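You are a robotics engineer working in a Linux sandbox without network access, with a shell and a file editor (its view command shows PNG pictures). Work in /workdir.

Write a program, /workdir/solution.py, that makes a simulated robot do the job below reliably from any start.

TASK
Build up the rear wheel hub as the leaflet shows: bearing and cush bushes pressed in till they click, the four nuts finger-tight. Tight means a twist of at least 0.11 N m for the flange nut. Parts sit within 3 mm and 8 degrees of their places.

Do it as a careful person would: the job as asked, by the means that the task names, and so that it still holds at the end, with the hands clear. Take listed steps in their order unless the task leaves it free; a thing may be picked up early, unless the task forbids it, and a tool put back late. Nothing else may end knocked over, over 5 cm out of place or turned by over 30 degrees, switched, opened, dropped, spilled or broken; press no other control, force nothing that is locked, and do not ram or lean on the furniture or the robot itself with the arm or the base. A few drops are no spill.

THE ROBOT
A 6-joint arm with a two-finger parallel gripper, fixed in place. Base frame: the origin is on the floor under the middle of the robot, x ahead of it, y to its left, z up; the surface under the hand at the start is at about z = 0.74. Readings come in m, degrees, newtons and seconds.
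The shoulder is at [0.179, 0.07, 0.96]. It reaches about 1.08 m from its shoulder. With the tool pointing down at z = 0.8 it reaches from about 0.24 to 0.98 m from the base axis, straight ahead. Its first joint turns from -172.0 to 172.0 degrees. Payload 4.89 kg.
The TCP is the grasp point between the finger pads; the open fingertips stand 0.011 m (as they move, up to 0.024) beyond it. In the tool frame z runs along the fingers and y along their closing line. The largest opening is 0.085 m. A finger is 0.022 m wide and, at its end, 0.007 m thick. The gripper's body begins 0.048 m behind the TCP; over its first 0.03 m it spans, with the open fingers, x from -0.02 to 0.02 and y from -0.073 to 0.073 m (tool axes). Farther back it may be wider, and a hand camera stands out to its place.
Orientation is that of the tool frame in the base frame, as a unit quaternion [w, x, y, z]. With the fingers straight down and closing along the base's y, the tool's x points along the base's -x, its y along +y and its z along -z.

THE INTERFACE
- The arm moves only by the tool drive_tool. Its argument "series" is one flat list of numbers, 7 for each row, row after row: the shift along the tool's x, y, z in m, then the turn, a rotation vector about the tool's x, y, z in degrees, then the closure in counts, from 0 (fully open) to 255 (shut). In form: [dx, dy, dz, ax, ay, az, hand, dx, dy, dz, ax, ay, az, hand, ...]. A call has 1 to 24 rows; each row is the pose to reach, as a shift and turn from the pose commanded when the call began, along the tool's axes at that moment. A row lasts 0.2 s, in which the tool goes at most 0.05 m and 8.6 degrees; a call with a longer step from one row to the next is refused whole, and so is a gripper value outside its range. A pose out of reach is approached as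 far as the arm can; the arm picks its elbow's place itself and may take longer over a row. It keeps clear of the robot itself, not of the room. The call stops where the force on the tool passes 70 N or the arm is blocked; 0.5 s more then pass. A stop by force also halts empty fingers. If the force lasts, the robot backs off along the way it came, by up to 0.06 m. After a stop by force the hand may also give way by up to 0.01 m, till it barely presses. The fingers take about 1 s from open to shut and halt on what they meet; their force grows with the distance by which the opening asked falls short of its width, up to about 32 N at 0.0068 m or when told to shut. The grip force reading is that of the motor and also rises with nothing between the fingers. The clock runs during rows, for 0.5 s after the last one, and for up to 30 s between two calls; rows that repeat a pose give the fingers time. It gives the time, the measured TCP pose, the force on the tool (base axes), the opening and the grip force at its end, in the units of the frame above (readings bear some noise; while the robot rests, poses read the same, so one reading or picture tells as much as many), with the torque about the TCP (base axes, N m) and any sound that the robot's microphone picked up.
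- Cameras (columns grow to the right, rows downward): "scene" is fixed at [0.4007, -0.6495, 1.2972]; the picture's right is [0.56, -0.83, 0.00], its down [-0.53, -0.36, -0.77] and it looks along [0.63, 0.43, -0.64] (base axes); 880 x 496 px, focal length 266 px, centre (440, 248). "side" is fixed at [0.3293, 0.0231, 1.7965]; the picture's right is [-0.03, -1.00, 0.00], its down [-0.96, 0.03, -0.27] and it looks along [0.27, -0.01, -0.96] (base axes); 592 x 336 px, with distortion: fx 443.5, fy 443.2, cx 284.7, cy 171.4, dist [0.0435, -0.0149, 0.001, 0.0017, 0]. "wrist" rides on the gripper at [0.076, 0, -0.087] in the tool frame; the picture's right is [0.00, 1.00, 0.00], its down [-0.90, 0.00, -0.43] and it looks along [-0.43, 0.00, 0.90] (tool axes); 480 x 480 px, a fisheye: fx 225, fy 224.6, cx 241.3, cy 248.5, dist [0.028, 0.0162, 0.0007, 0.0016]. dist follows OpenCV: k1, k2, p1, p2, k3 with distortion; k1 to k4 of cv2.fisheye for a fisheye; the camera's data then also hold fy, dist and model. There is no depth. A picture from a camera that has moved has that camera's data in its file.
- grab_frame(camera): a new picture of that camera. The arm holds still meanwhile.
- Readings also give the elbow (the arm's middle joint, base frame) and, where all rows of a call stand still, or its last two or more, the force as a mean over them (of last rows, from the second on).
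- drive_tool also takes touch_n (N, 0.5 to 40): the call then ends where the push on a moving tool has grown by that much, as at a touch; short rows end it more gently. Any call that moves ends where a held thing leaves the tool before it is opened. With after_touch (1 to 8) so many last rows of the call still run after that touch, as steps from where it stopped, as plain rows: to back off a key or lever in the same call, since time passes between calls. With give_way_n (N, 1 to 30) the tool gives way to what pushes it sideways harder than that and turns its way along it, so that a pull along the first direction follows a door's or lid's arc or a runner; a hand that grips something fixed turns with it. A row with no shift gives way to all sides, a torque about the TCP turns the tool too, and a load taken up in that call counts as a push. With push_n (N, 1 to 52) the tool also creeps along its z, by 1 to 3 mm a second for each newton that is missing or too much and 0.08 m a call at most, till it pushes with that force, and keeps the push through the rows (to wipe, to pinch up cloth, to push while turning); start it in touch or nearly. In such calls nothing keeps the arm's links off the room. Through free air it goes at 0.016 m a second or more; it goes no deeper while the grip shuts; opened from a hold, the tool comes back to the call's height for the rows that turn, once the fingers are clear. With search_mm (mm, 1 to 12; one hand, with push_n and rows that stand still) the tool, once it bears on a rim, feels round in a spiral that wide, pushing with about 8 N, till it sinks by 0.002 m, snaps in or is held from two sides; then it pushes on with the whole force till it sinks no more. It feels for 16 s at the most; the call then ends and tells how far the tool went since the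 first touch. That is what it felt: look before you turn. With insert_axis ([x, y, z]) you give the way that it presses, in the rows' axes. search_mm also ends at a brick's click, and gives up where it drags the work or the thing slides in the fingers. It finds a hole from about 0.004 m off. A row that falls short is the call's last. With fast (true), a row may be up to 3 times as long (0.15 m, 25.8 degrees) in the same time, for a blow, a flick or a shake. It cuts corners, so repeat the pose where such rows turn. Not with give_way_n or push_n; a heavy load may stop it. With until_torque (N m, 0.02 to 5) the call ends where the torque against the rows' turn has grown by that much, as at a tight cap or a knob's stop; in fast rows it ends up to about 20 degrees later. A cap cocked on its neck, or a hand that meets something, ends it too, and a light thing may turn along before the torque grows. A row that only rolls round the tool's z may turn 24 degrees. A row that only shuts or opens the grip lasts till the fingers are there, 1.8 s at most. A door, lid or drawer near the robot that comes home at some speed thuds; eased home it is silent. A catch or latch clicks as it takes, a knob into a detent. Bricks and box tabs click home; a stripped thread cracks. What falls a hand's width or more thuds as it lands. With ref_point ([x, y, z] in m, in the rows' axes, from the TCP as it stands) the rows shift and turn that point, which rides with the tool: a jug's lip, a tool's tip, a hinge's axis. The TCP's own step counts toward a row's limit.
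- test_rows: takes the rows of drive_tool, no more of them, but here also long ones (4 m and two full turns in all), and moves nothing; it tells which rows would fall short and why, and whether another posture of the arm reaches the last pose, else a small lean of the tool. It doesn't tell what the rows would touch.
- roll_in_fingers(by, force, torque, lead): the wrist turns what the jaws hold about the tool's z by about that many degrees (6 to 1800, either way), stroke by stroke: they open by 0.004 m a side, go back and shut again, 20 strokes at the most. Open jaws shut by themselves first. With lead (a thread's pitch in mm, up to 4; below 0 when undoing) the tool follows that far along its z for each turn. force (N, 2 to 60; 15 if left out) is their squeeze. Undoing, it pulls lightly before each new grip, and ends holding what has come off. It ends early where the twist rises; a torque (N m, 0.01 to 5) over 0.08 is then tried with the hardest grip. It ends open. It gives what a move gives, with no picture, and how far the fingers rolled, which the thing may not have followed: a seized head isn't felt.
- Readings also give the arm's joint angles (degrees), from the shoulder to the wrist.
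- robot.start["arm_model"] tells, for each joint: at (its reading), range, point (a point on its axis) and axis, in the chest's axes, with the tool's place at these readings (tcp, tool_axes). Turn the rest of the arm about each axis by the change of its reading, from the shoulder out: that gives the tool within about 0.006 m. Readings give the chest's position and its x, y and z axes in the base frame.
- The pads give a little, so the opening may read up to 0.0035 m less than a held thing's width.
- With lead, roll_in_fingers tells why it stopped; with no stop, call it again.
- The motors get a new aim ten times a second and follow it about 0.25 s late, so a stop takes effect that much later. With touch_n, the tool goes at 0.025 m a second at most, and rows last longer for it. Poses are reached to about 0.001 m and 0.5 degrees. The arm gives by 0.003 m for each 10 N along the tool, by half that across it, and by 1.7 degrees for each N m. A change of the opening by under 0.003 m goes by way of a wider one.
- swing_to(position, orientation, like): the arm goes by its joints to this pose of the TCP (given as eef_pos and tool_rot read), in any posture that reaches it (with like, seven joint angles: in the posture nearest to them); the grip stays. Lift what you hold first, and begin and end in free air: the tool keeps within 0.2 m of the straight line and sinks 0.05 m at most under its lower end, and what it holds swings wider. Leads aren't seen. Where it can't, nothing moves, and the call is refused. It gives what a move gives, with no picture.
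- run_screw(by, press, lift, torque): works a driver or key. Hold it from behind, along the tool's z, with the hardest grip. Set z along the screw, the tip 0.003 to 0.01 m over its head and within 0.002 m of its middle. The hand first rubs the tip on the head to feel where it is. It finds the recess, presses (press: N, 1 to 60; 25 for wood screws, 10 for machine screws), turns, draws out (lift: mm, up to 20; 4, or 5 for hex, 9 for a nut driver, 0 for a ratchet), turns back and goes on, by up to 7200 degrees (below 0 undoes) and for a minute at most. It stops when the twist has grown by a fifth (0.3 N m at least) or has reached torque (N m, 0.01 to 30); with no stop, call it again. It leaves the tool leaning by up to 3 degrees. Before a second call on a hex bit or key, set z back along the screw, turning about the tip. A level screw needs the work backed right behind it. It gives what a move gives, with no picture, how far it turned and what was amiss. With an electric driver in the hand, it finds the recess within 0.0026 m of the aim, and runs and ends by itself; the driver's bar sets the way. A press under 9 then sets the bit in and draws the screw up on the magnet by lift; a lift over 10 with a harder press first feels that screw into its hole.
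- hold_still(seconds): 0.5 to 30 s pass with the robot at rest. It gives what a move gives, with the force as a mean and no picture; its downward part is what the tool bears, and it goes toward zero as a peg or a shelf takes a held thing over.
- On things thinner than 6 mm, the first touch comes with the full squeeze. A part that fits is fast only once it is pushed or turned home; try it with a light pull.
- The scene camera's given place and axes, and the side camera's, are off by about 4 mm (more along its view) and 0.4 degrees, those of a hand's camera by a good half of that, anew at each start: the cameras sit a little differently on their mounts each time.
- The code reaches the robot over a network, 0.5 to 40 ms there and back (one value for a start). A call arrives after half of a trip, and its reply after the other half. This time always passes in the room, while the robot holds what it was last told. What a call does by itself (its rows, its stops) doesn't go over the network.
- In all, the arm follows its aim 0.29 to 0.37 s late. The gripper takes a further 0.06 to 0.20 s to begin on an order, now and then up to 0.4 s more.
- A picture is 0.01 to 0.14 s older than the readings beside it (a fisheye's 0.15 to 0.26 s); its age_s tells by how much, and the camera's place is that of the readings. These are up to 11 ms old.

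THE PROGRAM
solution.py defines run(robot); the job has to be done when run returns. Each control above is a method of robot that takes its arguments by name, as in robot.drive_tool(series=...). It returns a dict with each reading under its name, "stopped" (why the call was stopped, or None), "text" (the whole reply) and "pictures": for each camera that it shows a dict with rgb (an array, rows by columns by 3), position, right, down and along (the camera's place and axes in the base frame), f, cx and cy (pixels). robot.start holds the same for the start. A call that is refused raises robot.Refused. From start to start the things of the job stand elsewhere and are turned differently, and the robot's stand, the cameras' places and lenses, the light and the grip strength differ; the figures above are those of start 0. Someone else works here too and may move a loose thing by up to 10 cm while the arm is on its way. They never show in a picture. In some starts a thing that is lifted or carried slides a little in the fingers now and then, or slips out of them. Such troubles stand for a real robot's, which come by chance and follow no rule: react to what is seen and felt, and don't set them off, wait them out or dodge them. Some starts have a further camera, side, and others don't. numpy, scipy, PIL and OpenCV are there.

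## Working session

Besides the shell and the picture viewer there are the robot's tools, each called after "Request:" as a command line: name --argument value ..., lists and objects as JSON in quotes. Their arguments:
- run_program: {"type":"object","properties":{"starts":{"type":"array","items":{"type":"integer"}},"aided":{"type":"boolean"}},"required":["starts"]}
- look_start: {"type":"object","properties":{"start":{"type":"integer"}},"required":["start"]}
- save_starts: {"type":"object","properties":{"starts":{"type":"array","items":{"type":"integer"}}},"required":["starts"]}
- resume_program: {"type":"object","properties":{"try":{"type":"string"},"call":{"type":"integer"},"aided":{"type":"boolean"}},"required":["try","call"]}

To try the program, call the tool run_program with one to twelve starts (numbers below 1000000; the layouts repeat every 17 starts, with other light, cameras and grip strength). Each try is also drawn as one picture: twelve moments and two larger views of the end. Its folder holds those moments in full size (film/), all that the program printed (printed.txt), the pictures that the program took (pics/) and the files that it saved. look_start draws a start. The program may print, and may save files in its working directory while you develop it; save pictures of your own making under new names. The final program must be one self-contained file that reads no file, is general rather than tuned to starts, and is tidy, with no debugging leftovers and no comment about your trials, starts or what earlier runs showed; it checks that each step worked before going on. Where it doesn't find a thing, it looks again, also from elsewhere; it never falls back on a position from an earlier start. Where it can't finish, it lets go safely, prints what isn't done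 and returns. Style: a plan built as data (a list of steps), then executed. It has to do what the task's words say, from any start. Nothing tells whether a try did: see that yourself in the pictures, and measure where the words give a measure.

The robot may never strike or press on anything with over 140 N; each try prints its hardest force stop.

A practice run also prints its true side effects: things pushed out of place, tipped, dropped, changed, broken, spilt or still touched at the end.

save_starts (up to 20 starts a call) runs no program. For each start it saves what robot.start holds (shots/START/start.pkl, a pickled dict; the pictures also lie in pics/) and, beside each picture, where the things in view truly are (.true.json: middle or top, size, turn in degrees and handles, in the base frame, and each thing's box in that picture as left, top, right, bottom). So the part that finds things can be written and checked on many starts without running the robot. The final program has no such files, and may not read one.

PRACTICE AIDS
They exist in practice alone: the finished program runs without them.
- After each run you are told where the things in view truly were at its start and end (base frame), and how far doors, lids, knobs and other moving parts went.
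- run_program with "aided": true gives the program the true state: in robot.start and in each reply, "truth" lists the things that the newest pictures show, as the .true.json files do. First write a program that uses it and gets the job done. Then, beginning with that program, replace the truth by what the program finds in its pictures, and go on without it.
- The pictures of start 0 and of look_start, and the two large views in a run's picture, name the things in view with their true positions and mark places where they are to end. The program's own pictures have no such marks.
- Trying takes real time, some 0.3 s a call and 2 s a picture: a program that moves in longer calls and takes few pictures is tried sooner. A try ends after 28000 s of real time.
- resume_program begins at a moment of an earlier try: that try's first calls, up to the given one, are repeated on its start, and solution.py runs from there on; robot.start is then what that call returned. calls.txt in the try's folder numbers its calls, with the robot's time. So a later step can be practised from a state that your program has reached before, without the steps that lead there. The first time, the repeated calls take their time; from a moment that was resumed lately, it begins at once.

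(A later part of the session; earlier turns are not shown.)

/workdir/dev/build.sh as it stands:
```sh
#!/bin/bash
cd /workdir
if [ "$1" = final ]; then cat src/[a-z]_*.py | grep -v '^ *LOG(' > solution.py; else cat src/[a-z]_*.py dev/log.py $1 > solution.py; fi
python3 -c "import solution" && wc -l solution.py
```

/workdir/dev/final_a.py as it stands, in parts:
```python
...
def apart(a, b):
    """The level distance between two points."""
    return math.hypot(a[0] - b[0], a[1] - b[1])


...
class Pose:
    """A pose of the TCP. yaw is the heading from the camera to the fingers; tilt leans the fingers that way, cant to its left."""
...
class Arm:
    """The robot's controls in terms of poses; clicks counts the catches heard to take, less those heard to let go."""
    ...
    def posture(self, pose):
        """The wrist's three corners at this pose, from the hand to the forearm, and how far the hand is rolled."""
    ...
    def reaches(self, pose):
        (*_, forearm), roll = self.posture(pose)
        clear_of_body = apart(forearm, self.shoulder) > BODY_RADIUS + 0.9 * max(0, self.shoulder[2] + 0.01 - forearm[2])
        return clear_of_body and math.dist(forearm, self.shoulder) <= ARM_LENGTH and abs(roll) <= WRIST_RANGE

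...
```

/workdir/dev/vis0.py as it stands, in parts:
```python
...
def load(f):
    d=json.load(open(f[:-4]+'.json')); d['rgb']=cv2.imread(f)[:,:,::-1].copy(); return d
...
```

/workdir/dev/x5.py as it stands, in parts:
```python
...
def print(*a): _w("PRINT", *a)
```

```bash
cd /workdir && cat src/b_shapes.py; cat dev/sum2.py; cat dev/ed.py
```

```text
# ---------------------------------------------------------------- the parts and the hand


HUB_HEIGHT, PLATE_HALF, PLATE_HEIGHT, NOMINAL_TABLE = 0.088, 0.08, 0.02, 0.74
SPROCKET_RESTS = (0.014, 0.0)  # on its board, or on the bare table
POCKET_RING, STUD_RING, THREAD_PITCH = 0.037, 0.043, 0.00125

# Round marks as (radius of their ring, own radius, turn of the ring); a ring has four marks, or one in the middle.
HUB_HOLES = ((0.0, 0.01865, 0), (POCKET_RING, 0.01115, 0))
SPROCKET_HOLES = ((0.0, 0.0223, 0), (0.049, 0.0112, 0), (STUD_RING, 0.0044, 45))


def circle(centre, radius, count=40):
    return centre + radius * ring(count)


def mark_centres(marks, turn):
    """(centre, radius) of each mark of a pattern."""
    return [(spread * way, radius) for spread, radius, start in marks for way in ring(4 if spread else 1, turn + start)]


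@dataclass(frozen=True)
class Kind:
    """A kind of part, as it stands on its foot."""
    name: str
    colour: str
    radius: float
    height: float
    bore: float           # the radius at which the hole in its top shows
    width: float          # between the pads
    depth: float          # of the fingertips under its top
    body: tuple = ()      # (radius, height) of the circles that make its outline
    marks: tuple = ()     # what else shows, and at which heights
    mark_heights: tuple = ()
    relief: tuple = ()    # round marks, each with the height to which it stands
    aside: float = 0.0    # of the grip from its middle, along the closing line
    nearer: float = 0.0   # the same across that line, toward the hand's side
    face: float = 0.0     # how far from its middle its top can be felt
    droop: float = 0.0    # by how much its top hangs down when it lies
    square: bool = False  # whether its turn matters, up to a quarter

    def same_as(self, other):
        """Whether the two are one kind of part, whichever way up."""
        return self.name == other.name

    @cached_property
    def hull(self):
        """Points round its foot that span its body."""
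        circles = self.body or ((self.radius, 0), (self.radius, self.height))
        return np.concatenate([circle(height * UP, radius) for radius, height in circles])

    @cached_property
    def outlines(self):
        """Convex clouds of points round its foot whose outlines show in a picture."""
        marks = [np.concatenate([circle(centre + height * UP, radius, 24) for height in self.mark_heights])
                 for centre, radius in mark_centres(self.marks, 0)]
        return [self.hull] * bool(self.body) + marks

    def columns(self, foot, turn):
        """(middle of its top, radius) of each round column that it fills, standing there."""
        return [(foot + centre + height * UP, radius) for *mark, height in self.relief or [(0, self.radius, 0, self.height)]
                for centre, radius in mark_centres([mark], turn)]


TUBE = Kind("distance tube", "black", 0.009, 0.045, 0.0065, 0.018, 0.014, ((0.009, 0), (0.009, 0.045)))
BEARING = Kind("bearing", "blue", 0.0185, 0.012, 0.0064, 0.037, 0.0065, ((0.0185, 0), (0.0185, 0.012)))
BUSH = Kind("cush bush", "black", 0.011, 0.024, 0.0052, 0.022, 0.012, ((0.011, 0), (0.011, 0.024)))
NUT = Kind("flange nut", "brass", 0.009, 0.012, 0.0041, 0.015, 0.0065, ((0.009, 0), (0.009, 0.0015), (0.0071, 0.012)), droop=9)
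COLLAR = Kind("axle collar", "brass", 0.01, 0.02, 0.0067, 0.02, 0.009, ((0.01, 0), (0.01, 0.02)))
CARRIER = Kind("sprocket carrier", "black", 0.054, 0.0375, 0.0118, 0.044, 0.0095, ((0.054, 0.018), (0.054, 0.026)),
               ((STUD_RING, 0.004, 45),), (0.026, 0.0415),
               ((0, 0.054, 0, 0.026), (0, 0.022, 0, 0.0375), (STUD_RING, 0.004, 45, 0.0415)), square=True)
CARRIER_DISC = replace(CARRIER, marks=())
UPTURNED_CARRIER = replace(CARRIER, height=0.0235, width=0.062, depth=-0.005, body=((0.054, 0.0155), (0.054, 0.0235)),
                           marks=((POCKET_RING, 0.0049, 45),), mark_heights=(0.0235, 0.04), nearer=0.026)  # held by two pins
SPROCKET = Kind("sprocket", "bright", 0.073, 0.006, 0.0223, 0.0528, 0.007, (), SPROCKET_HOLES, (0.006,),
                aside=0.0467, face=0.033, square=True)
SMALL_KINDS = (TUBE, BEARING, BUSH, NUT, COLLAR)
UPRIGHT, ON_EDGE, LYING, UPSIDE_DOWN = 0, 45, 90, 180


@dataclass(eq=False)
class Part:
    """A loose part and the spot under its middle; if it leans or lies, its foot points along its turn."""
    kind: Kind
    spot: np.ndarray
    turn: float = 0.0
    lean: float = UPRIGHT
    known: bool = False   # whether it has been seen from close by

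    @property
    def height(self):
        return np.abs(heading(self.lean)) @ [self.kind.height, 2 * self.kind.radius, 0]

    @property
    def spread(self):
        return math.hypot(self.kind.radius, self.kind.height / 2 * bool(self.lean % 180))

    @property
    def middle(self):
        return self.spot + self.height / 2 * UP

    def to_room(self, points):
        """Where points are that are given round the foot of its kind."""
        droop, height = self.kind.droop * (self.lean == LYING), self.kind.height
        attitude = Rotation.from_euler("ZY", (self.turn, -self.lean - droop), degrees=True)
        return self.middle - math.radians(droop) * height * UP + attitude.apply(points - height / 2 * UP)


CAMERA_PLACE = np.array([0.076, 0, -0.087])


def fingertip(opening):
    """How far the fingertips stand beyond the TCP."""
    return math.sqrt(0.057 ** 2 - (opening / 2 - 0.006) ** 2) - 0.03275


def hand_pieces(opening):
    """The hand as convex clouds of points in the tool frame: the fingers first, then the rest."""
    def piece(near, far):
        """From one rectangle (x from, x to, y from, y to, z) to another."""
        slices = np.linspace(near, far, 2 + int(abs(far[4] - near[4]) / 0.01))
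        return np.array([(x, y, z) for x0, x1, y0, y1, z in slices
                         for x in np.linspace(x0, x1, 5) for y in np.linspace(y0, y1, 2 + int((y1 - y0) / 0.008))])

    tip, pad, elbow = fingertip(opening), opening / 2, 0.064 + 0.1 * opening
    finger = [piece((-0.011, 0.011, pad, pad + 0.0075, tip), (-0.012, 0.012, pad, pad + 0.013, tip - 0.036)),
              piece((-0.015, 0.015, pad, pad + 0.029, tip - 0.036), (-0.02, 0.02, 0.01, elbow, -0.058))]
    return finger + [points * [1, -1, 1] for points in finger] + [
        piece((-0.02, 0.02, -0.03, 0.03, -0.048), (-0.02, 0.02, -elbow, elbow, -0.058)),
        piece((-0.02, 0.02, -elbow, elbow, -0.058), (-0.02, 0.02, -elbow, elbow, -0.088)),
        piece((-0.059, -0.02, -0.02, 0.02, -0.076), (-0.059, -0.02, -0.02, 0.02, -0.115)),
        piece((0.062, 0.092, -0.017, 0.017, -0.076), (0.04, 0.1, -0.017, 0.017, -0.1)),
        np.concatenate([circle(z * UP, 0.04, 24) for z in np.linspace(-0.088, -0.19, 6)]),
        np.concatenate([circle(z * UP, 0.06, 24) for z in np.linspace(-0.2, -0.3, 5)])]


@lru_cache
def hand_cloud(opening):
    return np.concatenate(hand_pieces(opening))


@dataclass
class Pose:
    """A pose of the TCP. yaw is the heading from the camera to the fingers; tilt leans the fingers that way, cant to its left."""
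    place: np.ndarray
    yaw: float
    tilt: float = 0.0
    cant: float = 0.0

    @classmethod
    def leaning(cls, place, yaw, way, lean):
        """The pose whose fingers lean by so much toward the heading way."""
        ahead, left, down = math.sin(math.radians(lean)) * heading(way - yaw) + math.cos(math.radians(lean)) * UP
        return cls(place, yaw, math.degrees(math.atan2(ahead, down)), math.degrees(math.asin(left)))

    @property
    def angles(self):
        return np.array([self.yaw, self.tilt, self.cant])

    @cached_property
    def axes(self):
        return Rotation.from_euler("ZYX", self.angles * [1, -1, 1], degrees=True).as_matrix() * [-1, 1, -1]

    def shifted(self, by):
        return replace(self, place=self.place + by)

    def at_least(self, level):
        return self.shifted(max(0, level - self.place[2]) * UP)

    def backed_off(self, by):
        return self.shifted(-by * self.axes[:, 2])

    def to_room(self, points):
        return self.place + points @ self.axes.T

    def way_to(self, goal, step, turn):
        """Poses on the straight way to the goal, at most this step and turn apart."""
        shift, swing = goal.place - self.place, goal.angles - self.angles
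        arc = math.hypot(swing[1], abs(swing[0]) + abs(swing[2]))
        count = max(1, math.ceil(np.linalg.norm(shift) / step), math.ceil(arc / turn))
        return [Pose(self.place + shift * part, *(self.angles + swing * part)) for part in np.arange(1, count + 1) / count]
import glob,sys,re
for d in sorted(glob.glob('/workdir/runs/%s*'%sys.argv[1]),key=lambda d:int(d.split('start')[1])):
    L=open(d+'/log.txt').read().splitlines(); n=int(d.split('start')[1])
    if len(sys.argv)>2 and str(n) not in sys.argv[2:]: continue
    print('==',n,'layout',n%17,'|',L[-1][:150])
    for i,l in enumerate(L):
        l=l.strip()
        if 'forced drop' in l or 'While freeing' in l and 'slipped' in l: continue
        if l.startswith('newcomer') and float(l.split('support ')[1].split()[0])<0.4: continue
        m=re.search(r'inspect \d .* -> (.*?) (\d\.\d+|0) .* (\d+) \| true (.*?) \[(.*?)\] \S+ (\d+)',l)
        bad=m and (m[1][-4:]!=m[4][-4:] or (m[3]=='90')!=(60<int(m[6])<120) or max(abs(float(x)) for x in m[5].split(','))>1.6)
        if bad or re.search(r'PRINT|DROP|drag |stop:|crack|newcomer|rescue',l): print('  ',i+1,re.sub(r'yaw/tilt\S* |offsets |  +','',l)[:170])
def sub(p,a,b):
    p='/workdir/src/'+p if '/' not in p else p
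    s=open(p).read(); assert s.count(a)==1,(p,a[:60],s.count(a)); open(p,'w').write(s.replace(a,b))
def cut(p,a,b,new):
    p='/workdir/src/'+p if '/' not in p else p
    s=open(p).read(); i=s.index(a); j=s.index(b,i) if b else len(s); open(p,'w').write(s[:i]+new+s[j:])
```

```bash
cd /workdir && cat src/f_bench.py src/f_stray.py
```

```text
# ---------------------------------------------------------------- the bench

CARRY_HEIGHT = 0.056


def warmth(view, points):
    """Well over 0 on brass, well under 0 on blue."""
    return view.sample(view.tint, points) @ [1, -1]


def has_colour(views, part):
    """Whether the colour of its kind shows on a part; a bearing on its rim may show no blue."""
    points = part.to_room(np.concatenate([circle(up * part.kind.height * UP, out * part.kind.radius, 12)
                                          for up, out in ((1, 0.3), (1, 0.7), (0.6, 0.7), (0.3, 0.5))]))
    coldest, warmest = np.median([np.percentile(warmth(view, points), (20, 80)) for view in views], 0)
    colour = "blue" if coldest < -0.2 else "brass" if warmest > 0.35 else "black"
    return colour == part.kind.colour or (colour == "black" and part.kind is BEARING and part.lean == LYING)


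def top_shows(views, part):
    """Whether close views bear out that a part stands: a bearing shows its broad blue seal, brass a dark bore."""
    def round_top(view, values, radius):
        return values(view, circle(part.spot + part.height * UP, radius))

    def light(view, points):
        return view.sample(brightness(view), points)

    kind = part.kind
    if kind is BEARING:
        return all(np.mean(round_top(views[-1], warmth, radius) < -0.2) > 0.75 for radius in (0.0105, 0.0145))
    return kind.colour != "brass" or max(
        np.median(round_top(view, light, kind.bore + 0.0012) - round_top(view, light, kind.bore - 0.0012)) for view in views) > 0.12


def fit_part(views, part, reaches):
    """The part as the views show it near where it is thought to be, and the share of its outline that fits."""
    def placed(values):
        return Part(part.kind, at_height(values, part.spot[2]), values[2], part.lean)

    def clouds(view, values):
        return [view.project(placed(values).to_room(points)) for points in part.kind.outlines]

    leeway = [0.003, 0.003, 15 if part.lean % 180 else 3 * part.kind.square]
    fit = fit_outlines(views, clouds, [*part.spot[:2], part.turn], leeway, reaches, against_table=not part.kind.marks)
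    return placed(fit.values), fit.support


def recognise(views, spot, reaches, may_lie, close_to=None):
    """The small part that stands, lies or leans near this spot, and the share of its outline that fits.

    In close views, close_to is the kind that is expected.
    """
    def credible(part):
        return has_colour(views, part) and (not close_to or part.lean % 180 or top_shows(views, part))

    def best_of(guesses):
        fits = [fit_part(views, guess, reaches) for guess in guesses if has_colour(views, guess)]
        return max([(part, support) for part, support in fits if credible(part)],
                   key=lambda fit: fit[1] + 0.12 * (fit[0].kind is close_to), default=(None, 0))

    standing = [Part(kind, spot) for kind in SMALL_KINDS] + [Part(NUT, spot, lean=UPSIDE_DOWN)] * bool(close_to)
    lying = [Part(kind, spot, turn, LYING) for kind in SMALL_KINDS for turn in range(0, 360 if kind is NUT else 180, 45) if may_lie]
    leaning = [Part(close_to, spot, turn, ON_EDGE) for turn in range(0, 360, 45) if close_to]
    best = best_of(standing)
    for guesses, good_enough in ((lying, 0.9), (leaning, 0.7)):
        other = best_of(guesses) if best[1] < good_enough else best
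        best = other if other[1] > max(0.6, best[1] + 0.12) else best
    return best


def find_sprocket(views, grid, table, reaches):
    """The sprocket, on whichever rest it fits best, and the share of its outline that fits."""
    turns, fits = np.arange(0, 90, 3000 * grid.cell), [(None, 0)]
    for rest in SPROCKET_RESTS:
        top, turn, likeness = match_holes(views, greyness, grid, table + rest + SPROCKET.height, SPROCKET_HOLES, 0.066, turns)
        if likeness > 0.3:
            nearest = sorted(views, key=lambda view: apart(view.place, top))[:3]
            fits.append(fit_part(nearest, Part(SPROCKET, at_height(top, table + rest), turn), reaches))
    return max(fits, key=lambda fit: fit[1])


def fit_carrier(views, kind, spot, reaches):
    """The carrier, this way up, turned as its studs or its pins show, and the share of its outline that fits."""
    rings = spot + 0.036 * UP + (kind.marks[0][0] + np.linspace(-0.003, 0.003, 5))[:, None, None] * ring(180)
    shine = np.where(views[-1].shows(rings), views[-1].sample(brightness(views[-1]), rings), np.nan)
    shine = ndimage.gaussian_filter1d(np.nan_to_num(shine - np.nanmedian(shine)).mean(0).reshape(4, 45).sum(0), 2, mode="wrap")
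    return max((fit_part(views, Part(kind, spot, 2 * peak - 45), reaches) for peak in (shine.argmax(), shine.argmin())),
               key=lambda fit: fit[1])


def examine(views, part, table):
    """What close views show where this part is thought to be, and the share of its outline that fits."""
    reaches = (8, 3, 2)
    if part.kind is SPROCKET:
        return find_sprocket(views, Grid(part.spot, 0.085, 0.001), table, reaches[1:])
    if part.kind.same_as(CARRIER):
        spot = fit_part(views, Part(CARRIER_DISC, part.spot), reaches)[0].spot
        upright, upturned = (fit_carrier(views, kind, spot, reaches[1:]) for kind in (CARRIER, UPTURNED_CARRIER))
        return upturned if upturned[1] > upright[1] + 0.08 else upright
    return recognise(views, part.spot, reaches, True, part.kind)


def offset_in_fingers(view, part):
    """How far along the tool's x a part in the fingers shows from where it is thought to be; 0 if it is too dim to tell."""
    kind, across = part.kind, view.pose.axes[:, 0]
    if kind.square:
        found, support = fit_part([view], part, (5, 2))
        return (found.spot - part.spot) @ across if support > 0.45 else math.inf
    offsets = np.arange(-0.007, 0.007, 0.0001)
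    tops = (part.spot + kind.height * UP + offsets[:, None] * across)[:, None]
    outside, inside = (view.sample(brightness(view), tops + (kind.bore + more) * ring(40)) for more in (0.0007, -0.0007))
    contrast = np.sort(outside - inside)[:, :24].mean(1)
    return offsets[contrast.argmax()] if contrast.max() > 0.34 else 0.0


def disc(radius, size=None):
    span = np.arange(-round(size or radius), round(size or radius) + 1)
    return (np.hypot(span, span[:, None]) <= radius).astype(np.uint8)


def large_patches(mask, side):
    """What of the mask a square of so many cells a side can cover, turned any way."""
    span = np.arange(-side, side + 1)
    squares = [np.maximum(np.abs(span * x + span[:, None] * y), np.abs(span * y - span[:, None] * x)) <= side / 2
               for x, y, _ in ring(40)[:10]]
    return np.any([cv2.morphologyEx(mask.astype(np.uint8), cv2.MORPH_OPEN, square.astype(np.uint8)) for square in squares], 0)


def peaks(image, size, least):
    return np.argwhere((image == ndimage.maximum_filter(image, size)) & (image > least))


class Bench:
    """A map of the bench round the hub, made from views of it: the loose parts, and how high other things stand."""

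    def __init__(self, hub, views, earlier=None):
        self.hub, self.views = hub, views
        self.grid = Grid(hub.top, 0.56, 0.002, hub.turn)
        self.points = self.grid.points(hub.table)
        self.back, self.left = hub.offsets(self.points)
        self.plate = np.maximum(np.abs(self.back), np.abs(self.left)) < PLATE_HALF + 0.002
        self.covered = np.maximum(self.hull(0.004), self.hull(0.018) * self.hull(0.03)) * ~self.plate
        self.large = large_patches(self.covered > 0.4, 24)
        sprocket, support = find_sprocket(views, Grid(hub.top, 0.5, 0.003), hub.table, (3, 2, 1.3))
        LOG("sprocket", None, support)
        found = self.find_carrier() + [sprocket] * int(support > 0.5) + self.find_small_parts(may_lie=bool(earlier))
        known = [part for part in earlier.parts if part.known] if earlier else []
        self.parts = [next((old for old in known if apart(old.spot, new.spot) < 0.004), new) for new in found]
        self.low = self.low_things()
        self.tall = earlier.tall if earlier else self.tall_things()

    def hull(self, height):
        """How far each cell at this height is covered in all the views that show it."""
        points = self.points + height * UP
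        return np.min([np.where(view.shows(points), view.sample(view.cover, points), 1) for view in self.views], 0).clip(0, 1)

    def around(self, point, radius):
        return np.hypot(*np.moveaxis(self.points - point, -1, 0)[:2]) <= radius

    def best_views(self, point):
        """The nearest views in which neither the hand nor the hub hides the point."""
        def hidden(view):
            ray = point + np.linspace(0, 0.4, 40)[:, None] * (view.place - point) - self.hub.top
            return np.any((np.hypot(ray[:, 0], ray[:, 1]) < 0.07) & (ray[:, 2] < 0.01)) or not view.shows(circle(point, 0.012)).all()
        return sorted((view for view in self.views if not hidden(view)), key=lambda view: apart(view.place, point))[:3]

    def find_small_parts(self, may_lie):
        small = self.covered * ~ndimage.binary_dilation(self.large, iterations=2) * (np.abs(self.left) < 0.53)
        parts = []
        for cell in peaks(cv2.GaussianBlur(small, (0, 0), 3.5), 11, 0.17):
            spot = self.grid.point(cell, self.hub.table)
            views = self.best_views(spot)
            part, support = recognise(views, spot, (4, 2, 1.3), may_lie) if views else (None, 0)
            if support > 0.4 and all(apart(part.spot, other.spot) > 0.015 for other in parts):
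                parts.append(part)
        return parts

    def find_carrier(self):
        covered = self.hull(0.022) * ~self.plate
        inner, rim = disc(26).astype(np.float32), (disc(37) - disc(30, 37)).astype(np.float32)
        roundness = cv2.filter2D(covered, -1, inner / inner.sum()) - cv2.filter2D(covered, -1, rim / rim.sum())
        return [Part(CARRIER, self.grid.point(cell, self.hub.table)) for cell in peaks(roundness, 30, 0.62)]

    def low_things(self):
        """The heights of what is neither a part nor the hub, all counted as low."""
        heights = np.where(self.covered > 0.4, 0.03, 0.0)
        for part in self.parts:
            if part.kind is SPROCKET:
                heights[self.around(part.spot, 0.125) & (heights > 0)] = 0.01
            else:
                heights[self.around(part.spot, 1.3 * part.spread + 0.004)] = 0
        return np.maximum(heights * ndimage.binary_opening(heights, disc(3)), self.plate * PLATE_HEIGHT).astype(np.float32)

    def tall_things(self):
        """The heights of the wall and of the large things in front of it: leaflets, which lean back."""
        free = ndimage.binary_opening(self.low < 0.015, np.ones((3, 3)))
        wall = np.percentile(np.max(np.where(free, self.back, -1), 0), 75)
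        standing = self.large & ~free & (self.back > 0.14) & (self.back < wall - 0.02) & (free.mean(0) > 0.2)
        front = ndimage.grey_erosion(np.min(np.where(standing, self.back, 1), 0), 5)
        return np.maximum(np.clip(2.9 * (self.back - front), 0, 0.28), self.back > wall).astype(np.float32)

    def add_stray(self, stray):
        """Enters a fallen part, in place of whatever the map had made of it."""
        self.parts = [part for part in self.parts if part.kind.square != stray.kind.square or apart(part.spot, stray.spot) > 0.015]
        self.parts.append(stray)
        near = self.around(stray.spot, stray.spread + 0.04) & ~self.plate
        np.minimum(self.low, np.clip(stray.spot[2] - self.hub.table, 0, 0.01), out=self.low, where=near)

    def heights(self, but):
        """How high things stand over the table, but for one part."""
        heights = np.maximum(self.low, self.tall)
        parts = [(part.spot + (part.height + 0.004) * UP, part.spread + 0.002) for part in self.parts if part is not but]
        for top, radius in self.hub.columns + parts:
            np.maximum(heights, top[2] - self.hub.table, out=heights, where=self.around(top, radius))
        return heights


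class Space:
    """The room round a part, for planning how to get at it."""

    def __init__(self, bench, part):
        self.bench, self.grid, self.table = bench, bench.grid, bench.hub.table
        self.heights = bench.heights(part)
        self.margins = [cv2.dilate(self.heights + 0.002 * cells * (self.heights > 0.03), disc(cells)) for cells in (1, 3, 6)]
        self.room = ndimage.distance_transform_edt(self.heights == 0) * self.grid.cell

    def crowding(self, clouds):
        """A cost that grows as these clouds of points come nearer to other things, and is endless if they touch."""
        points = np.concatenate(clouds)
        heights, cells = points[:, 2] - self.table, self.grid.cells(points)
        return (math.inf, 1.5, 0.4, 0)[sum(np.all(heights > margin[cells]) for margin in self.margins)]

    def rise_needed(self, *clouds):
        """How far these clouds of points have to rise to be well over other things, even small ones that have been moved."""
        points = np.concatenate(clouds)
        return np.max(self.table + np.maximum(self.margins[-1][self.grid.cells(points)] + 0.004, CARRY_HEIGHT) - points[:, 2])

    def poor_sight(self, part, pose):
        """A cost for what hides a part from the camera at this pose, and for what shows behind it instead of the table."""
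        camera = pose.to_room(CAMERA_PLACE)

        def blocked(height, span):
            rim = circle(part.spot + height * UP, part.spread + 0.002, 8)
            rays = rim + np.linspace(*span, 30)[:, None, None] * (camera - rim)
            return np.any((rays[..., 2] > self.table) & (rays[..., 2] < self.table + self.heights[self.grid.cells(rays)]), 0).mean()

        return blocked(0.004, (0.05, 1)) + 2 * blocked(part.height, (0.02, 1)) + 1.5 * blocked(part.height, (-0.5, 0))

    def free_spots(self):
        """Roomy places within easy reach, not far from the hub; the best first."""
        bench = self.bench
        away = np.linalg.norm(bench.points[..., :2], axis=-1)
        merit = np.minimum(self.room, 0.11) - 0.1 * np.hypot(bench.back, bench.left) - 0.3 * np.maximum(0.52 - away, 0)
        merit[(away > 0.75) | (away < 0.42) | (bench.back > 0.05)] = -1
        for _ in range(6):
            spot = self.grid.point(np.unravel_index(merit.argmax(), merit.shape), self.table)
            merit[bench.around(spot, 0.08)] = -1
            yield spot


# ---------------------------------------------------------------- parts that have fallen


def news(before, view, kind, anchor):
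    """How far each pixel speaks for (up to 1) or against a part of this kind that has come since the earlier view from there."""
    old, new = (np.log(cv2.GaussianBlur(each.image, (0, 0), 0.7) + 15) for each in (before, view))
    old = ndimage.shift(old, (*(view.project(anchor) - before.project(anchor))[::-1], 0), order=1) + np.median(new - old, (0, 1))
    change = np.clip((np.maximum(new - cv2.dilate(old, None), cv2.erode(old, None) - new).max(-1) - 0.05) / 0.25, 0, 1)
    warm = view.tint @ [1, -1]
    neutral = np.maximum((greyness(view) + 0.55) / 0.25, (0.3 - view.shade) / 0.1)
    likely = {"brass": (warm - 0.35) / 0.4, "blue": np.maximum(neutral, (-warm - 0.1) / 0.2)}.get(kind.colour, neutral).clip(0, 1)
    return ((likely * (0.35 + 1.15 * change) - 0.5) * view.clear * before.clear).astype(np.float32)


def window(view, image, part):
    """The values of an image round the part, and how far the part covers each of them."""
    outline = cv2.convexHull(np.rint(8 * view.project(part.to_room(part.kind.hull))).astype(np.int32))
    first = np.clip(outline.min((0, 1)) // 8, 0, len(image) - 1)
    last = np.maximum(outline.max((0, 1)) // 8 + 2, first + 1)
    values = image[first[1]:last[1], first[0]:last[0]]
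    return values, cv2.fillConvexPoly(np.zeros(values.shape, np.uint8), outline - 8 * first, 255, cv2.LINE_AA, 3) / 255


def newcomers(earlier, views, kind, hub):
    """Parts of this kind, in any attitude, that show in the views and not in the earlier ones; the clearest first."""
    images = [news(*pair, kind, hub.top) for pair in zip(earlier, views)]
    grid, random = Grid(hub.top, 0.32, 0.004, hub.turn), np.random.default_rng(0)
    lowest, highest = hub.resting_levels(grid.points(0), 0.3 * kind.radius)
    points = np.array([grid.points(hub.table + height) for height in np.arange(0.006, 0.135, 0.006)])
    possible = (points[..., 2] > lowest + 0.006) & (points[..., 2] < highest + max(kind.radius, kind.height / 2))
    seen = [possible & hub.in_sight(view, points + 0.006 * UP) for view in views]
    pixels = [view.project(points) for view in views]

    def placed(values):
        """The part with this middle and this axis."""
        foot = values[3:] * -np.sign(values[5])
        part = Part(kind, values[:3], bearing_of(foot), math.degrees(math.acos(-foot[2])))
        return replace(part, spot=part.spot - part.height / 2 * UP)

    def windows(part):
        return [window(view, image, part) for view, image in zip(views, images) if hub.in_sight(view, part.middle + 0.006 * UP)]

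    def merit(values):
        part, cell = placed(values), grid.cells(values[:3])
        sunk = values[2] - min(kind.radius, kind.height / 2) < lowest[cell] or part.to_room(kind.hull)[:, 2].min() < hub.table - 0.003
        if sunk or part.spot[2] > highest[cell] or apart(values, middle) > 0.006 + kind.radius:
            return -math.inf
        return sum(np.sum(image * cover) for image, cover in windows(part))

    for _ in range(3):
        rough = sum(values_at(cv2.GaussianBlur(image.clip(-0.1), (0, 0), 400 * kind.radius), where) * free
                    for image, where, free in zip(images, pixels, seen))
        middle = points[np.unravel_index(rough.argmax(), rough.shape)]
        tries = np.hstack([random.normal(middle, 0.003 + 0.15 * kind.radius, (200, 3)), random.normal(size=(200, 3))])
        for spread in np.geomspace(0.6, 0.04, 14):
            tries[:, 3:] /= np.linalg.norm(tries[:, 3:], axis=1, keepdims=True)
            best = np.array(sorted(tries, key=merit)[-8:])
            tries = np.vstack([best, random.normal(np.repeat(best, 8, 0), spread * np.repeat([0.003 + 0.2 * kind.radius, 0.7], 3))])
        part = placed(best[-1])
        support = sum(np.sum(image * cover) / (np.sum(cover) + 1) for image, cover in windows(part))
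        LOG("newcomer", None, part, support, hub)
        if support < 0.55:
            return
        yield part
        for image, cover in windows(part):
            image[:] = np.minimum(image, 0)
```

```bash
cd /workdir && ls runs/066_start191 shots | head -60; grep -h "PRINT cramped" runs/*/log.txt | wc -l; grep -l "PRINT cramped\|fell short" runs/*/log.txt runs/*/printed.txt 2>/dev/null; sed -n 786,792p runs/066_start191/calls.txt | cut -c1-400
```

```text
runs/066_start191:
calls.txt
film
film.png
log.txt
pics
printed.txt
shots.pkl
solution.py

shots:
0
1
10
11
112
12
13
14
15
16
175
2
3
4
5
6
7
8
9
12
runs/037_start107/log.txt
runs/037_start108/log.txt
runs/039_start107/log.txt
runs/040_start107/log.txt
runs/043_start17/log.txt
runs/048_start112/log.txt
runs/050_start112/log.txt
runs/064_start175/log.txt
runs/066_start191/log.txt
runs/037_start107/printed.txt
runs/037_start108/printed.txt
runs/048_start112/printed.txt
runs/050_start112/printed.txt
runs/055_start114/printed.txt
runs/059_start158/printed.txt
runs/064_start175/printed.txt
786 1502.6 s grab_frame
787 1506.6 s drive_tool
788 1510.1 s drive_tool
789 1510.1 s grab_frame
790 1511.3 s drive_tool
791 1512.2 s drive_tool
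792 1516.0 s drive_tool
```

```bash
cd /workdir && dev/build.sh >/dev/null && cp solution.py dev/cur.py && cp dev/final_a.py solution.py && grep -h "fell short" runs/059_start158/printed.txt runs/055_start114/printed.txt; cat > dev/t50.py <<'E'
import sys,pickle; sys.path[:0]=['dev','.']
from cur import *
for n in range(17):
    st=pickle.load(open(f'shots/{n}/start.pkl','rb'))
    print(n, np.round(np.add(st["chest position"], st["arm_model"]["point"][0]),3), st['arm_model']['range'] if n==4 else '')
st=pickle.load(open('shots/4/start.pkl','rb'))
class R: start=st
a=Arm(R)
print(st['arm_model'])
for p,ang in [([0.2354,-0.4313,0.931],[-24.66,39.73,0]),([0.2374,-0.4314,0.9293],[-204.5,-39.9,0]),([0.2266,-0.4268,0.9313],[-204.9,-36.7,0]),([0.2358,-0.4264,0.9303],[-28.36,41.76,0]),([0.28,-0.452,0.76],[-24.66,42,0]),([0.245,-0.435,0.80],[-24.66,42,0])]:
    P=Pose(np.array(p),*ang); c,roll=a.posture(P)
    print(np.round(c,3).tolist(), round(roll), [round(apart(x,a.shoulder),3) for x in c], a.reaches(P))
E
python3 dev/t50.py
```

```text
axle collar: the arm was stopped: it fell short
    raise Trouble(f"the arm was stopped: {self.reading['stopped'] or 'it fell short'}")
<run_path>.Trouble: the arm was stopped: it fell short
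0 [0.06 0.   0.96] 
1 [0.06 0.   0.96] 
2 [0.06 0.   0.96] 
3 [0.06 0.   0.96] 
4 [ 0.06 -0.    0.96] [[-170.0, 170.0], [-95.0, 112.0], [0.0, 0.0], [2.0, 164.0], [-66.0, 273.0], [-170.0, 170.0], [-175.0, 175.0]]
5 [0.06 0.   0.96] 
6 [0.06 0.   0.96] 
7 [0.06 0.   0.96] 
8 [0.06 0.   0.96] 
9 [0.06 0.   0.96] 
10 [0.06 0.   0.96] 
11 [ 0.06 -0.    0.96] 
12 [0.06 0.   0.96] 
13 [0.06 0.   0.96] 
14 [0.06 0.   0.96] 
15 [0.06 0.   0.96] 
16 [0.06 0.   0.96] 
{'at': [-39.94, 2.76, 0.0, 90.23, 93.03, 90.03, -39.96], 'range': [[-170.0, 170.0], [-95.0, 112.0], [0.0, 0.0], [2.0, 164.0], [-66.0, 273.0], [-170.0, 170.0], [-175.0, 175.0]], 'point': [[0.06, 0.0, 0.0], [0.1486, 0.1058, 0.0], [0.1486, 0.1058, 0.0], [0.0802, -0.0078, 0.4245], [0.3804, -0.2591, 0.404], [0.4619, -0.1617, 0.404], [0.5386, -0.226, 0.3041]], 'axis': [[0.0, 0.0, 1.0], [0.6419, 0.7668, 0.0], [0.0, 0.0, 0.0], [0.6419, 0.7668, 0.0], [-0.6419, -0.7668, 0.0], [-0.7668, 0.6419, -0.0006], [0.0001, -0.0009, -1.0]], 'slides': [False, False, False, False, False, False, False], 'tcp': [0.5386, -0.2261, 0.1621], 'tool_axes': [[-1.0, -0.0004, -0.0001], [-0.0004, 1.0, -0.0009], [0.0001, -0.0009, -1.0]]}
[[0.095, -0.367, 1.117], [0.122, -0.271, 1.104], [-0.006, -0.235, 1.104]] 78 [0.368, 0.278, 0.244] True
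[[0.096, -0.367, 1.115], [0.123, -0.271, 1.102], [-0.006, -0.236, 1.102]] -102 [0.369, 0.279, 0.245] True
[[0.095, -0.366, 1.125], [0.122, -0.27, 1.113], [-0.006, -0.234, 1.113]] -101 [0.368, 0.277, 0.243] True
[[0.094, -0.35, 1.111], [0.122, -0.256, 1.093], [-0.005, -0.217, 1.093]] 75 [0.351, 0.263, 0.227] True
[[0.133, -0.384, 0.94], [0.148, -0.288, 0.916], [0.017, -0.267, 0.916]] 69 [0.391, 0.302, 0.271] True
[[0.098, -0.367, 0.98], [0.124, -0.272, 0.965], [-0.005, -0.237, 0.965]] 77 [0.369, 0.279, 0.246] True
```

View /workdir/runs/066_start191/film.png

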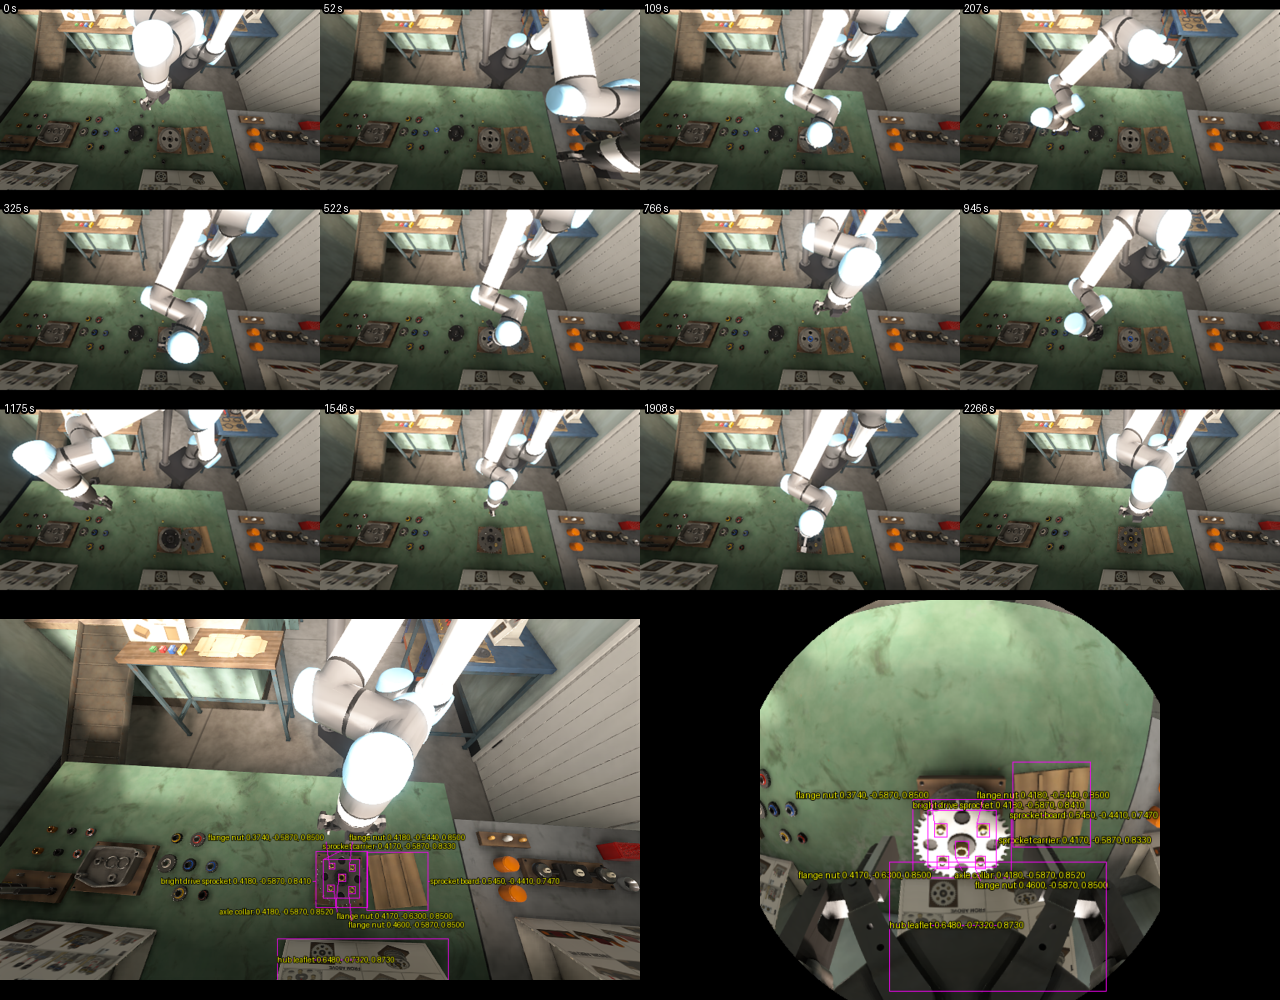

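```bash
cd /workdir && dev/build.sh final && cp solution.py dev/final_b.py && awk 'length>140' solution.py | wc -l && cat > dev/lint.py <<'E'
import ast,re,collections
s=open('/workdir/solution.py').read(); t=ast.parse(s)
words=collections.Counter(re.findall(r'[A-Za-z_]\w*',s))
for n in ast.walk(t):
    names=[]
    if isinstance(n,(ast.FunctionDef,ast.ClassDef)): names=[n.name]
    elif isinstance(n,(ast.Import,ast.ImportFrom)): names=[a.asname or a.name for a in n.names]
    elif isinstance(n,ast.Name) and isinstance(n.ctx,ast.Store): names=[n.id]
    elif isinstance(n,ast.Attribute) and isinstance(n.ctx,ast.Store): names=[n.attr]
    for k in names:
        if words[k]<2 and not k.startswith('_'): print('unused',k,n.lineno)
    if isinstance(n,ast.FunctionDef):
        loads={m.id for m in ast.walk(n) if isinstance(m,ast.Name) and isinstance(m.ctx,ast.Load)}
        stores={m.id for m in ast.walk(n) if isinstance(m,ast.Name) and isinstance(m.ctx,ast.Store)}|{a.arg for a in n.args.args}
        for k in stores-loads-{'_','self'}: print('local unused',k,n.name)
print([ (i+1,l) for i,l in enumerate(s.splitlines()) if re.search(r'LOG|truth|open\(|\bstarts?\b.*#|trial|TODO|debug',l)])
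E
python3 dev/lint.py; cat src/c_view.py | head -210
```

```text
1756 solution.py
0
unused run 1746
[(416, '        def gaps(trial):'), (419, '                                   for pixels, (outline, edges, good, _) in zip(clouds(view, guess + trial * scale), sets)])'), (424, '        def misfit(trial):'), (425, '            gap = gaps(trial)'), (426, '            return np.concatenate([gap - swelling(gap), 0.05 * trial])')]


# ---------------------------------------------------------------- seeing


class View:
    """A picture of the wrist's fisheye camera; mount is the error of its given place (shift, rotation vector)."""

    def __init__(self, picture, pose, opening, mount):
        self.image = picture["rgb"].astype(np.float32)
        u, _, vt = np.linalg.svd(np.array([picture["right"], picture["down"], picture["along"]], float).T)
        self.given = np.array(picture["position"], float), u @ vt
        self.focal = np.array([picture["f"], picture["fy"]])
        self.centre = np.array([picture["cx"], picture["cy"]])
        self.dist = picture["dist"]
        self.pose = pose
        self.correct(mount)
        self.clear = cv2.circle(np.zeros(self.image.shape[:2], np.float32), tuple(int(c) for c in self.centre), 233, 1, -1)
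        for points in hand_pieces(opening)[:6]:
            self.disregard(pose.to_room(points), 7)

    def correct(self, mount):
        place, axes = self.given
        self.place = place + axes @ mount[:3]
        self.axes = axes @ Rotation.from_rotvec(mount[3:]).as_matrix()

    def disregard(self, points, border):
        """Counts what shows of this convex body as hidden."""
        outline = cv2.convexHull(self.project(points).astype(np.int32))
        cv2.polylines(cv2.fillConvexPoly(self.clear, outline, 0), [outline], True, 0, border)

    @cached_property
    def tint(self):
        """The logarithms of red and of blue over green, less those of the green table."""
        colour = np.log(cv2.GaussianBlur(self.image, (0, 0), 0.6) + 6)
        tint = colour[..., ::2] - colour[..., 1:2]
        table = (tint.sum(-1) < -0.3) & (tint[..., 0] < 0) & (self.clear > 0)
        return tint - (np.median(tint[table], 0) if table.any() else -0.22)

    @cached_property
    def shade(self):
        """Brightness as a share of that of the table nearby."""
        table = (np.linalg.norm(self.tint, axis=-1) < 0.09) * self.clear
        green = self.image[..., 1]
        level = np.full_like(green, np.sum(green * table) / (np.sum(table) + 1))
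        for size, least in ((30, 0.0), (8, 0.5)):
            weight = table * (green > least * level)
            level = (cv2.GaussianBlur(green * weight, (0, 0), size) + 0.01 * level) / (cv2.GaussianBlur(weight, (0, 0), size) + 0.01)
        return green / (level + 1)

    @cached_property
    def cover(self):
        """How far each pixel shows something else than the green table, from 0 to 1."""
        return np.clip(np.maximum((np.linalg.norm(self.tint, axis=-1) - 0.06) / 0.2, (0.85 - self.shade) / 0.5), 0, 1).astype(np.float32)

    def _stretch(self, angle):
        a, k = angle * angle, self.dist
        return 1 + a * (k[0] + a * (k[1] + a * (k[2] + a * k[3])))

    def project(self, points):
        local = (np.asarray(points, float) - self.place) @ self.axes
        aside = np.hypot(local[..., 0], local[..., 1]) + 1e-12
        angle = np.arctan2(aside, local[..., 2])
        return local[..., :2] * (angle * self._stretch(angle) / aside)[..., None] * self.focal + self.centre

    def sample(self, image, points):
        """The values of one of this view's images at points in the room."""
        return values_at(image, self.project(points))

    def shows(self, points):
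        return self.sample(self.clear, points) > 0.99


def values_at(image, pixels):
    grid = pixels.astype(np.float32).reshape(-1, pixels.shape[-2], 2)
    values = cv2.remap(image.astype(np.float32, copy=False), grid[..., 0], grid[..., 1], cv2.INTER_CUBIC)
    return values.reshape(pixels.shape[:-1] + image.shape[2:])


class Grid:
    """A level, square raster whose rows follow each other along the heading."""

    def __init__(self, centre, half, cell, turn=0.0):
        self.centre, self.cell, self.half = at_height(centre, 0), cell, round(half / cell)
        self.axes = np.array([heading(turn), heading(turn + 90)])
        self.shape = (2 * self.half + 1,) * 2

    def point(self, index, z):
        return self.centre + (np.asarray(index) - self.half) * self.cell @ self.axes + z * UP

    def points(self, z):
        return self.point(np.moveaxis(np.indices(self.shape), 0, -1), z)

    def cells(self, points):
        index = np.rint((points - self.centre) @ self.axes.T / self.cell).astype(int) + self.half
        return tuple(np.moveaxis(np.clip(index, 0, 2 * self.half), -1, 0))


def match_holes(views, image_of, grid, z, holes, radius, turns):
    """Where a disc with these holes best matches the views: its middle, its turn and the likeness, up to 1."""
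    points, local = grid.points(z), Grid((0, 0), radius, grid.cell, bearing_of(grid.axes[0])).points(0)
    disc = (np.linalg.norm(local, axis=-1) < radius).astype(np.float32)
    disc /= disc.sum()
    patterns = []
    for turn in turns:
        pattern = np.all([np.linalg.norm(local - centre, axis=-1) > size for centre, size in mark_centres(holes, turn)], 0)
        pattern = pattern - np.sum(pattern * disc)
        patterns.append((pattern * disc / np.sqrt(np.sum(pattern ** 2 * disc))).astype(np.float32))
    likeness = []
    for view in views:
        flat = view.sample(image_of(view), points)
        spread = np.sqrt(np.maximum(cv2.filter2D(flat * flat, -1, disc) - cv2.filter2D(flat, -1, disc) ** 2, 0) + 0.003)
        weight = (cv2.filter2D(view.shows(points).astype(np.float32), -1, disc) > 0.85) / spread
        likeness.append([cv2.filter2D(flat, -1, pattern) * weight for pattern in patterns])
    if len(views) > 1:
        likeness = np.sort(ndimage.maximum_filter(np.array(likeness), size=(1, 1, 3, 3)), 0)[-2:]
    likeness = np.mean(likeness, 0)
    best = np.unravel_index(likeness.argmax(), likeness.shape)
    return grid.point(best[1:], z), turns[best[0]], likeness[best]


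def brightness(view):
    return np.log(view.image.mean(-1) + 10)


def greyness(view):
    return -2 * np.linalg.norm(view.tint - (0.23, 0.17), axis=-1)


class Outline:
    """Evenly spread marks on the outline of a convex cloud of pixels, which follow the cloud as it moves."""

    def __init__(self, pixels):
        corners = cv2.convexHull(pixels.astype(np.float32), returnPoints=False).ravel()
        following = np.roll(corners, -1)
        sides = pixels[following] - pixels[corners]
        lengths = np.linalg.norm(sides, axis=1) + 1e-9
        ends = np.cumsum(lengths)
        marks = np.linspace(0, ends[-1], int(np.clip(ends[-1] / 2.5, 12, 64)), endpoint=False) + 1e-6
        side = np.searchsorted(ends, marks)
        self.first, self.second = corners[side], following[side]
        self.part = (1 - (ends[side] - marks) / lengths[side])[:, None]
        self.normals = sides[side] @ [[0, -1], [1, 0]] / lengths[side, None]
        self.normals *= np.sign(np.sum(self.normals * (self.marks(pixels) - pixels.mean(0))))

    def marks(self, pixels):
        return pixels[self.first] * (1 - self.part) + pixels[self.second] * self.part

    def edges(self, view, pixels, reach, against_table):
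        """The strongest edge within reach of each mark, and whether there is one; None where the hand is in the way."""
        offsets = np.arange(-reach - 1.5, reach + 1.6, 0.25)
        marks = self.marks(pixels)
        lines = marks[:, None] + offsets[:, None] * self.normals[:, None]
        if against_table:
            slope = -ndimage.gaussian_filter1d(values_at(view.cover, lines), 3, axis=1, order=1) * 4
        else:
            colours = np.sqrt(values_at(view.image, lines).clip(0)) / 4
            slope = np.linalg.norm(ndimage.gaussian_filter1d(colours, 2.5, axis=1, order=1), axis=2) * 4
        each, best = np.arange(len(marks)), slope[:, 6:-6].argmax(1) + 6
        before, peak, after = (slope[each, best + shift] for shift in (-1, 0, 1))
        offset = offsets[best] + 0.125 * (before - after) / np.minimum(before - 2 * peak + after, -1e-9)
        seen = values_at(view.clear, marks) > 0.99
        return marks + offset[:, None] * self.normals, seen & (peak >= np.maximum(before, after)) & (peak > 0.06), seen


@dataclass
class Fit:
    values: np.ndarray
    support: float    # the share of the outline in view that lies on an edge


def fit_outlines(views, clouds, guess, scale, reaches, against_table=False):
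    """Fits values, whose likely errors are scale, so that the outlines of clouds(view, values), in pixels, lie on edges.

    There is one round for each reach. Against the table, blur may swell the whole outline by a pixel or so.
    """
    guess, scale = np.array(guess, float), np.array(scale, float)
    steps, swell = np.zeros(len(guess)), 0.0
    for reach in reaches:
        found = []
        for view in views:
            outlines = [(Outline(pixels), pixels) for pixels in clouds(view, guess + steps * scale)]
            found.append([(outline, *outline.edges(view, pixels, reach + swell / 2, against_table)) for outline, pixels in outlines])

        def gaps(trial):
            return np.concatenate([np.sum((edges - outline.marks(pixels)) * outline.normals, 1)[good]
                                   for view, sets in zip(views, found)
                                   for pixels, (outline, edges, good, _) in zip(clouds(view, guess + trial * scale), sets)])

        def swelling(gap):
            return np.clip(gap.mean(), 0, 1.4) if against_table and gap.size else 0.0

        def misfit(trial):
            gap = gaps(trial)
            return np.concatenate([gap - swelling(gap), 0.05 * trial])

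        steps = least_squares(misfit, steps, loss="soft_l1", f_scale=0.25, max_nfev=8).x
        swell = swelling(gaps(steps))
    in_view = np.concatenate([seen for sets in found for *_, seen in sets])
    return Fit(guess + steps * scale, np.sum(np.abs(gaps(steps) - swell) < 0.65 * reaches[-1]) / max(in_view.sum(), in_view.size / 2))
```

```bash
cd /workdir && sed -i 's/\btrial\b/change/g' src/c_view.py && dev/build.sh final && cp solution.py dev/final_b.py && python3 dev/lint.py && awk 'length>140' solution.py | wc -l; df -h /workdir | tail -1
```

```text
1756 solution.py
unused run 1746
[]
0
/dev/vda        252G  5.2G   76G   7% /
```

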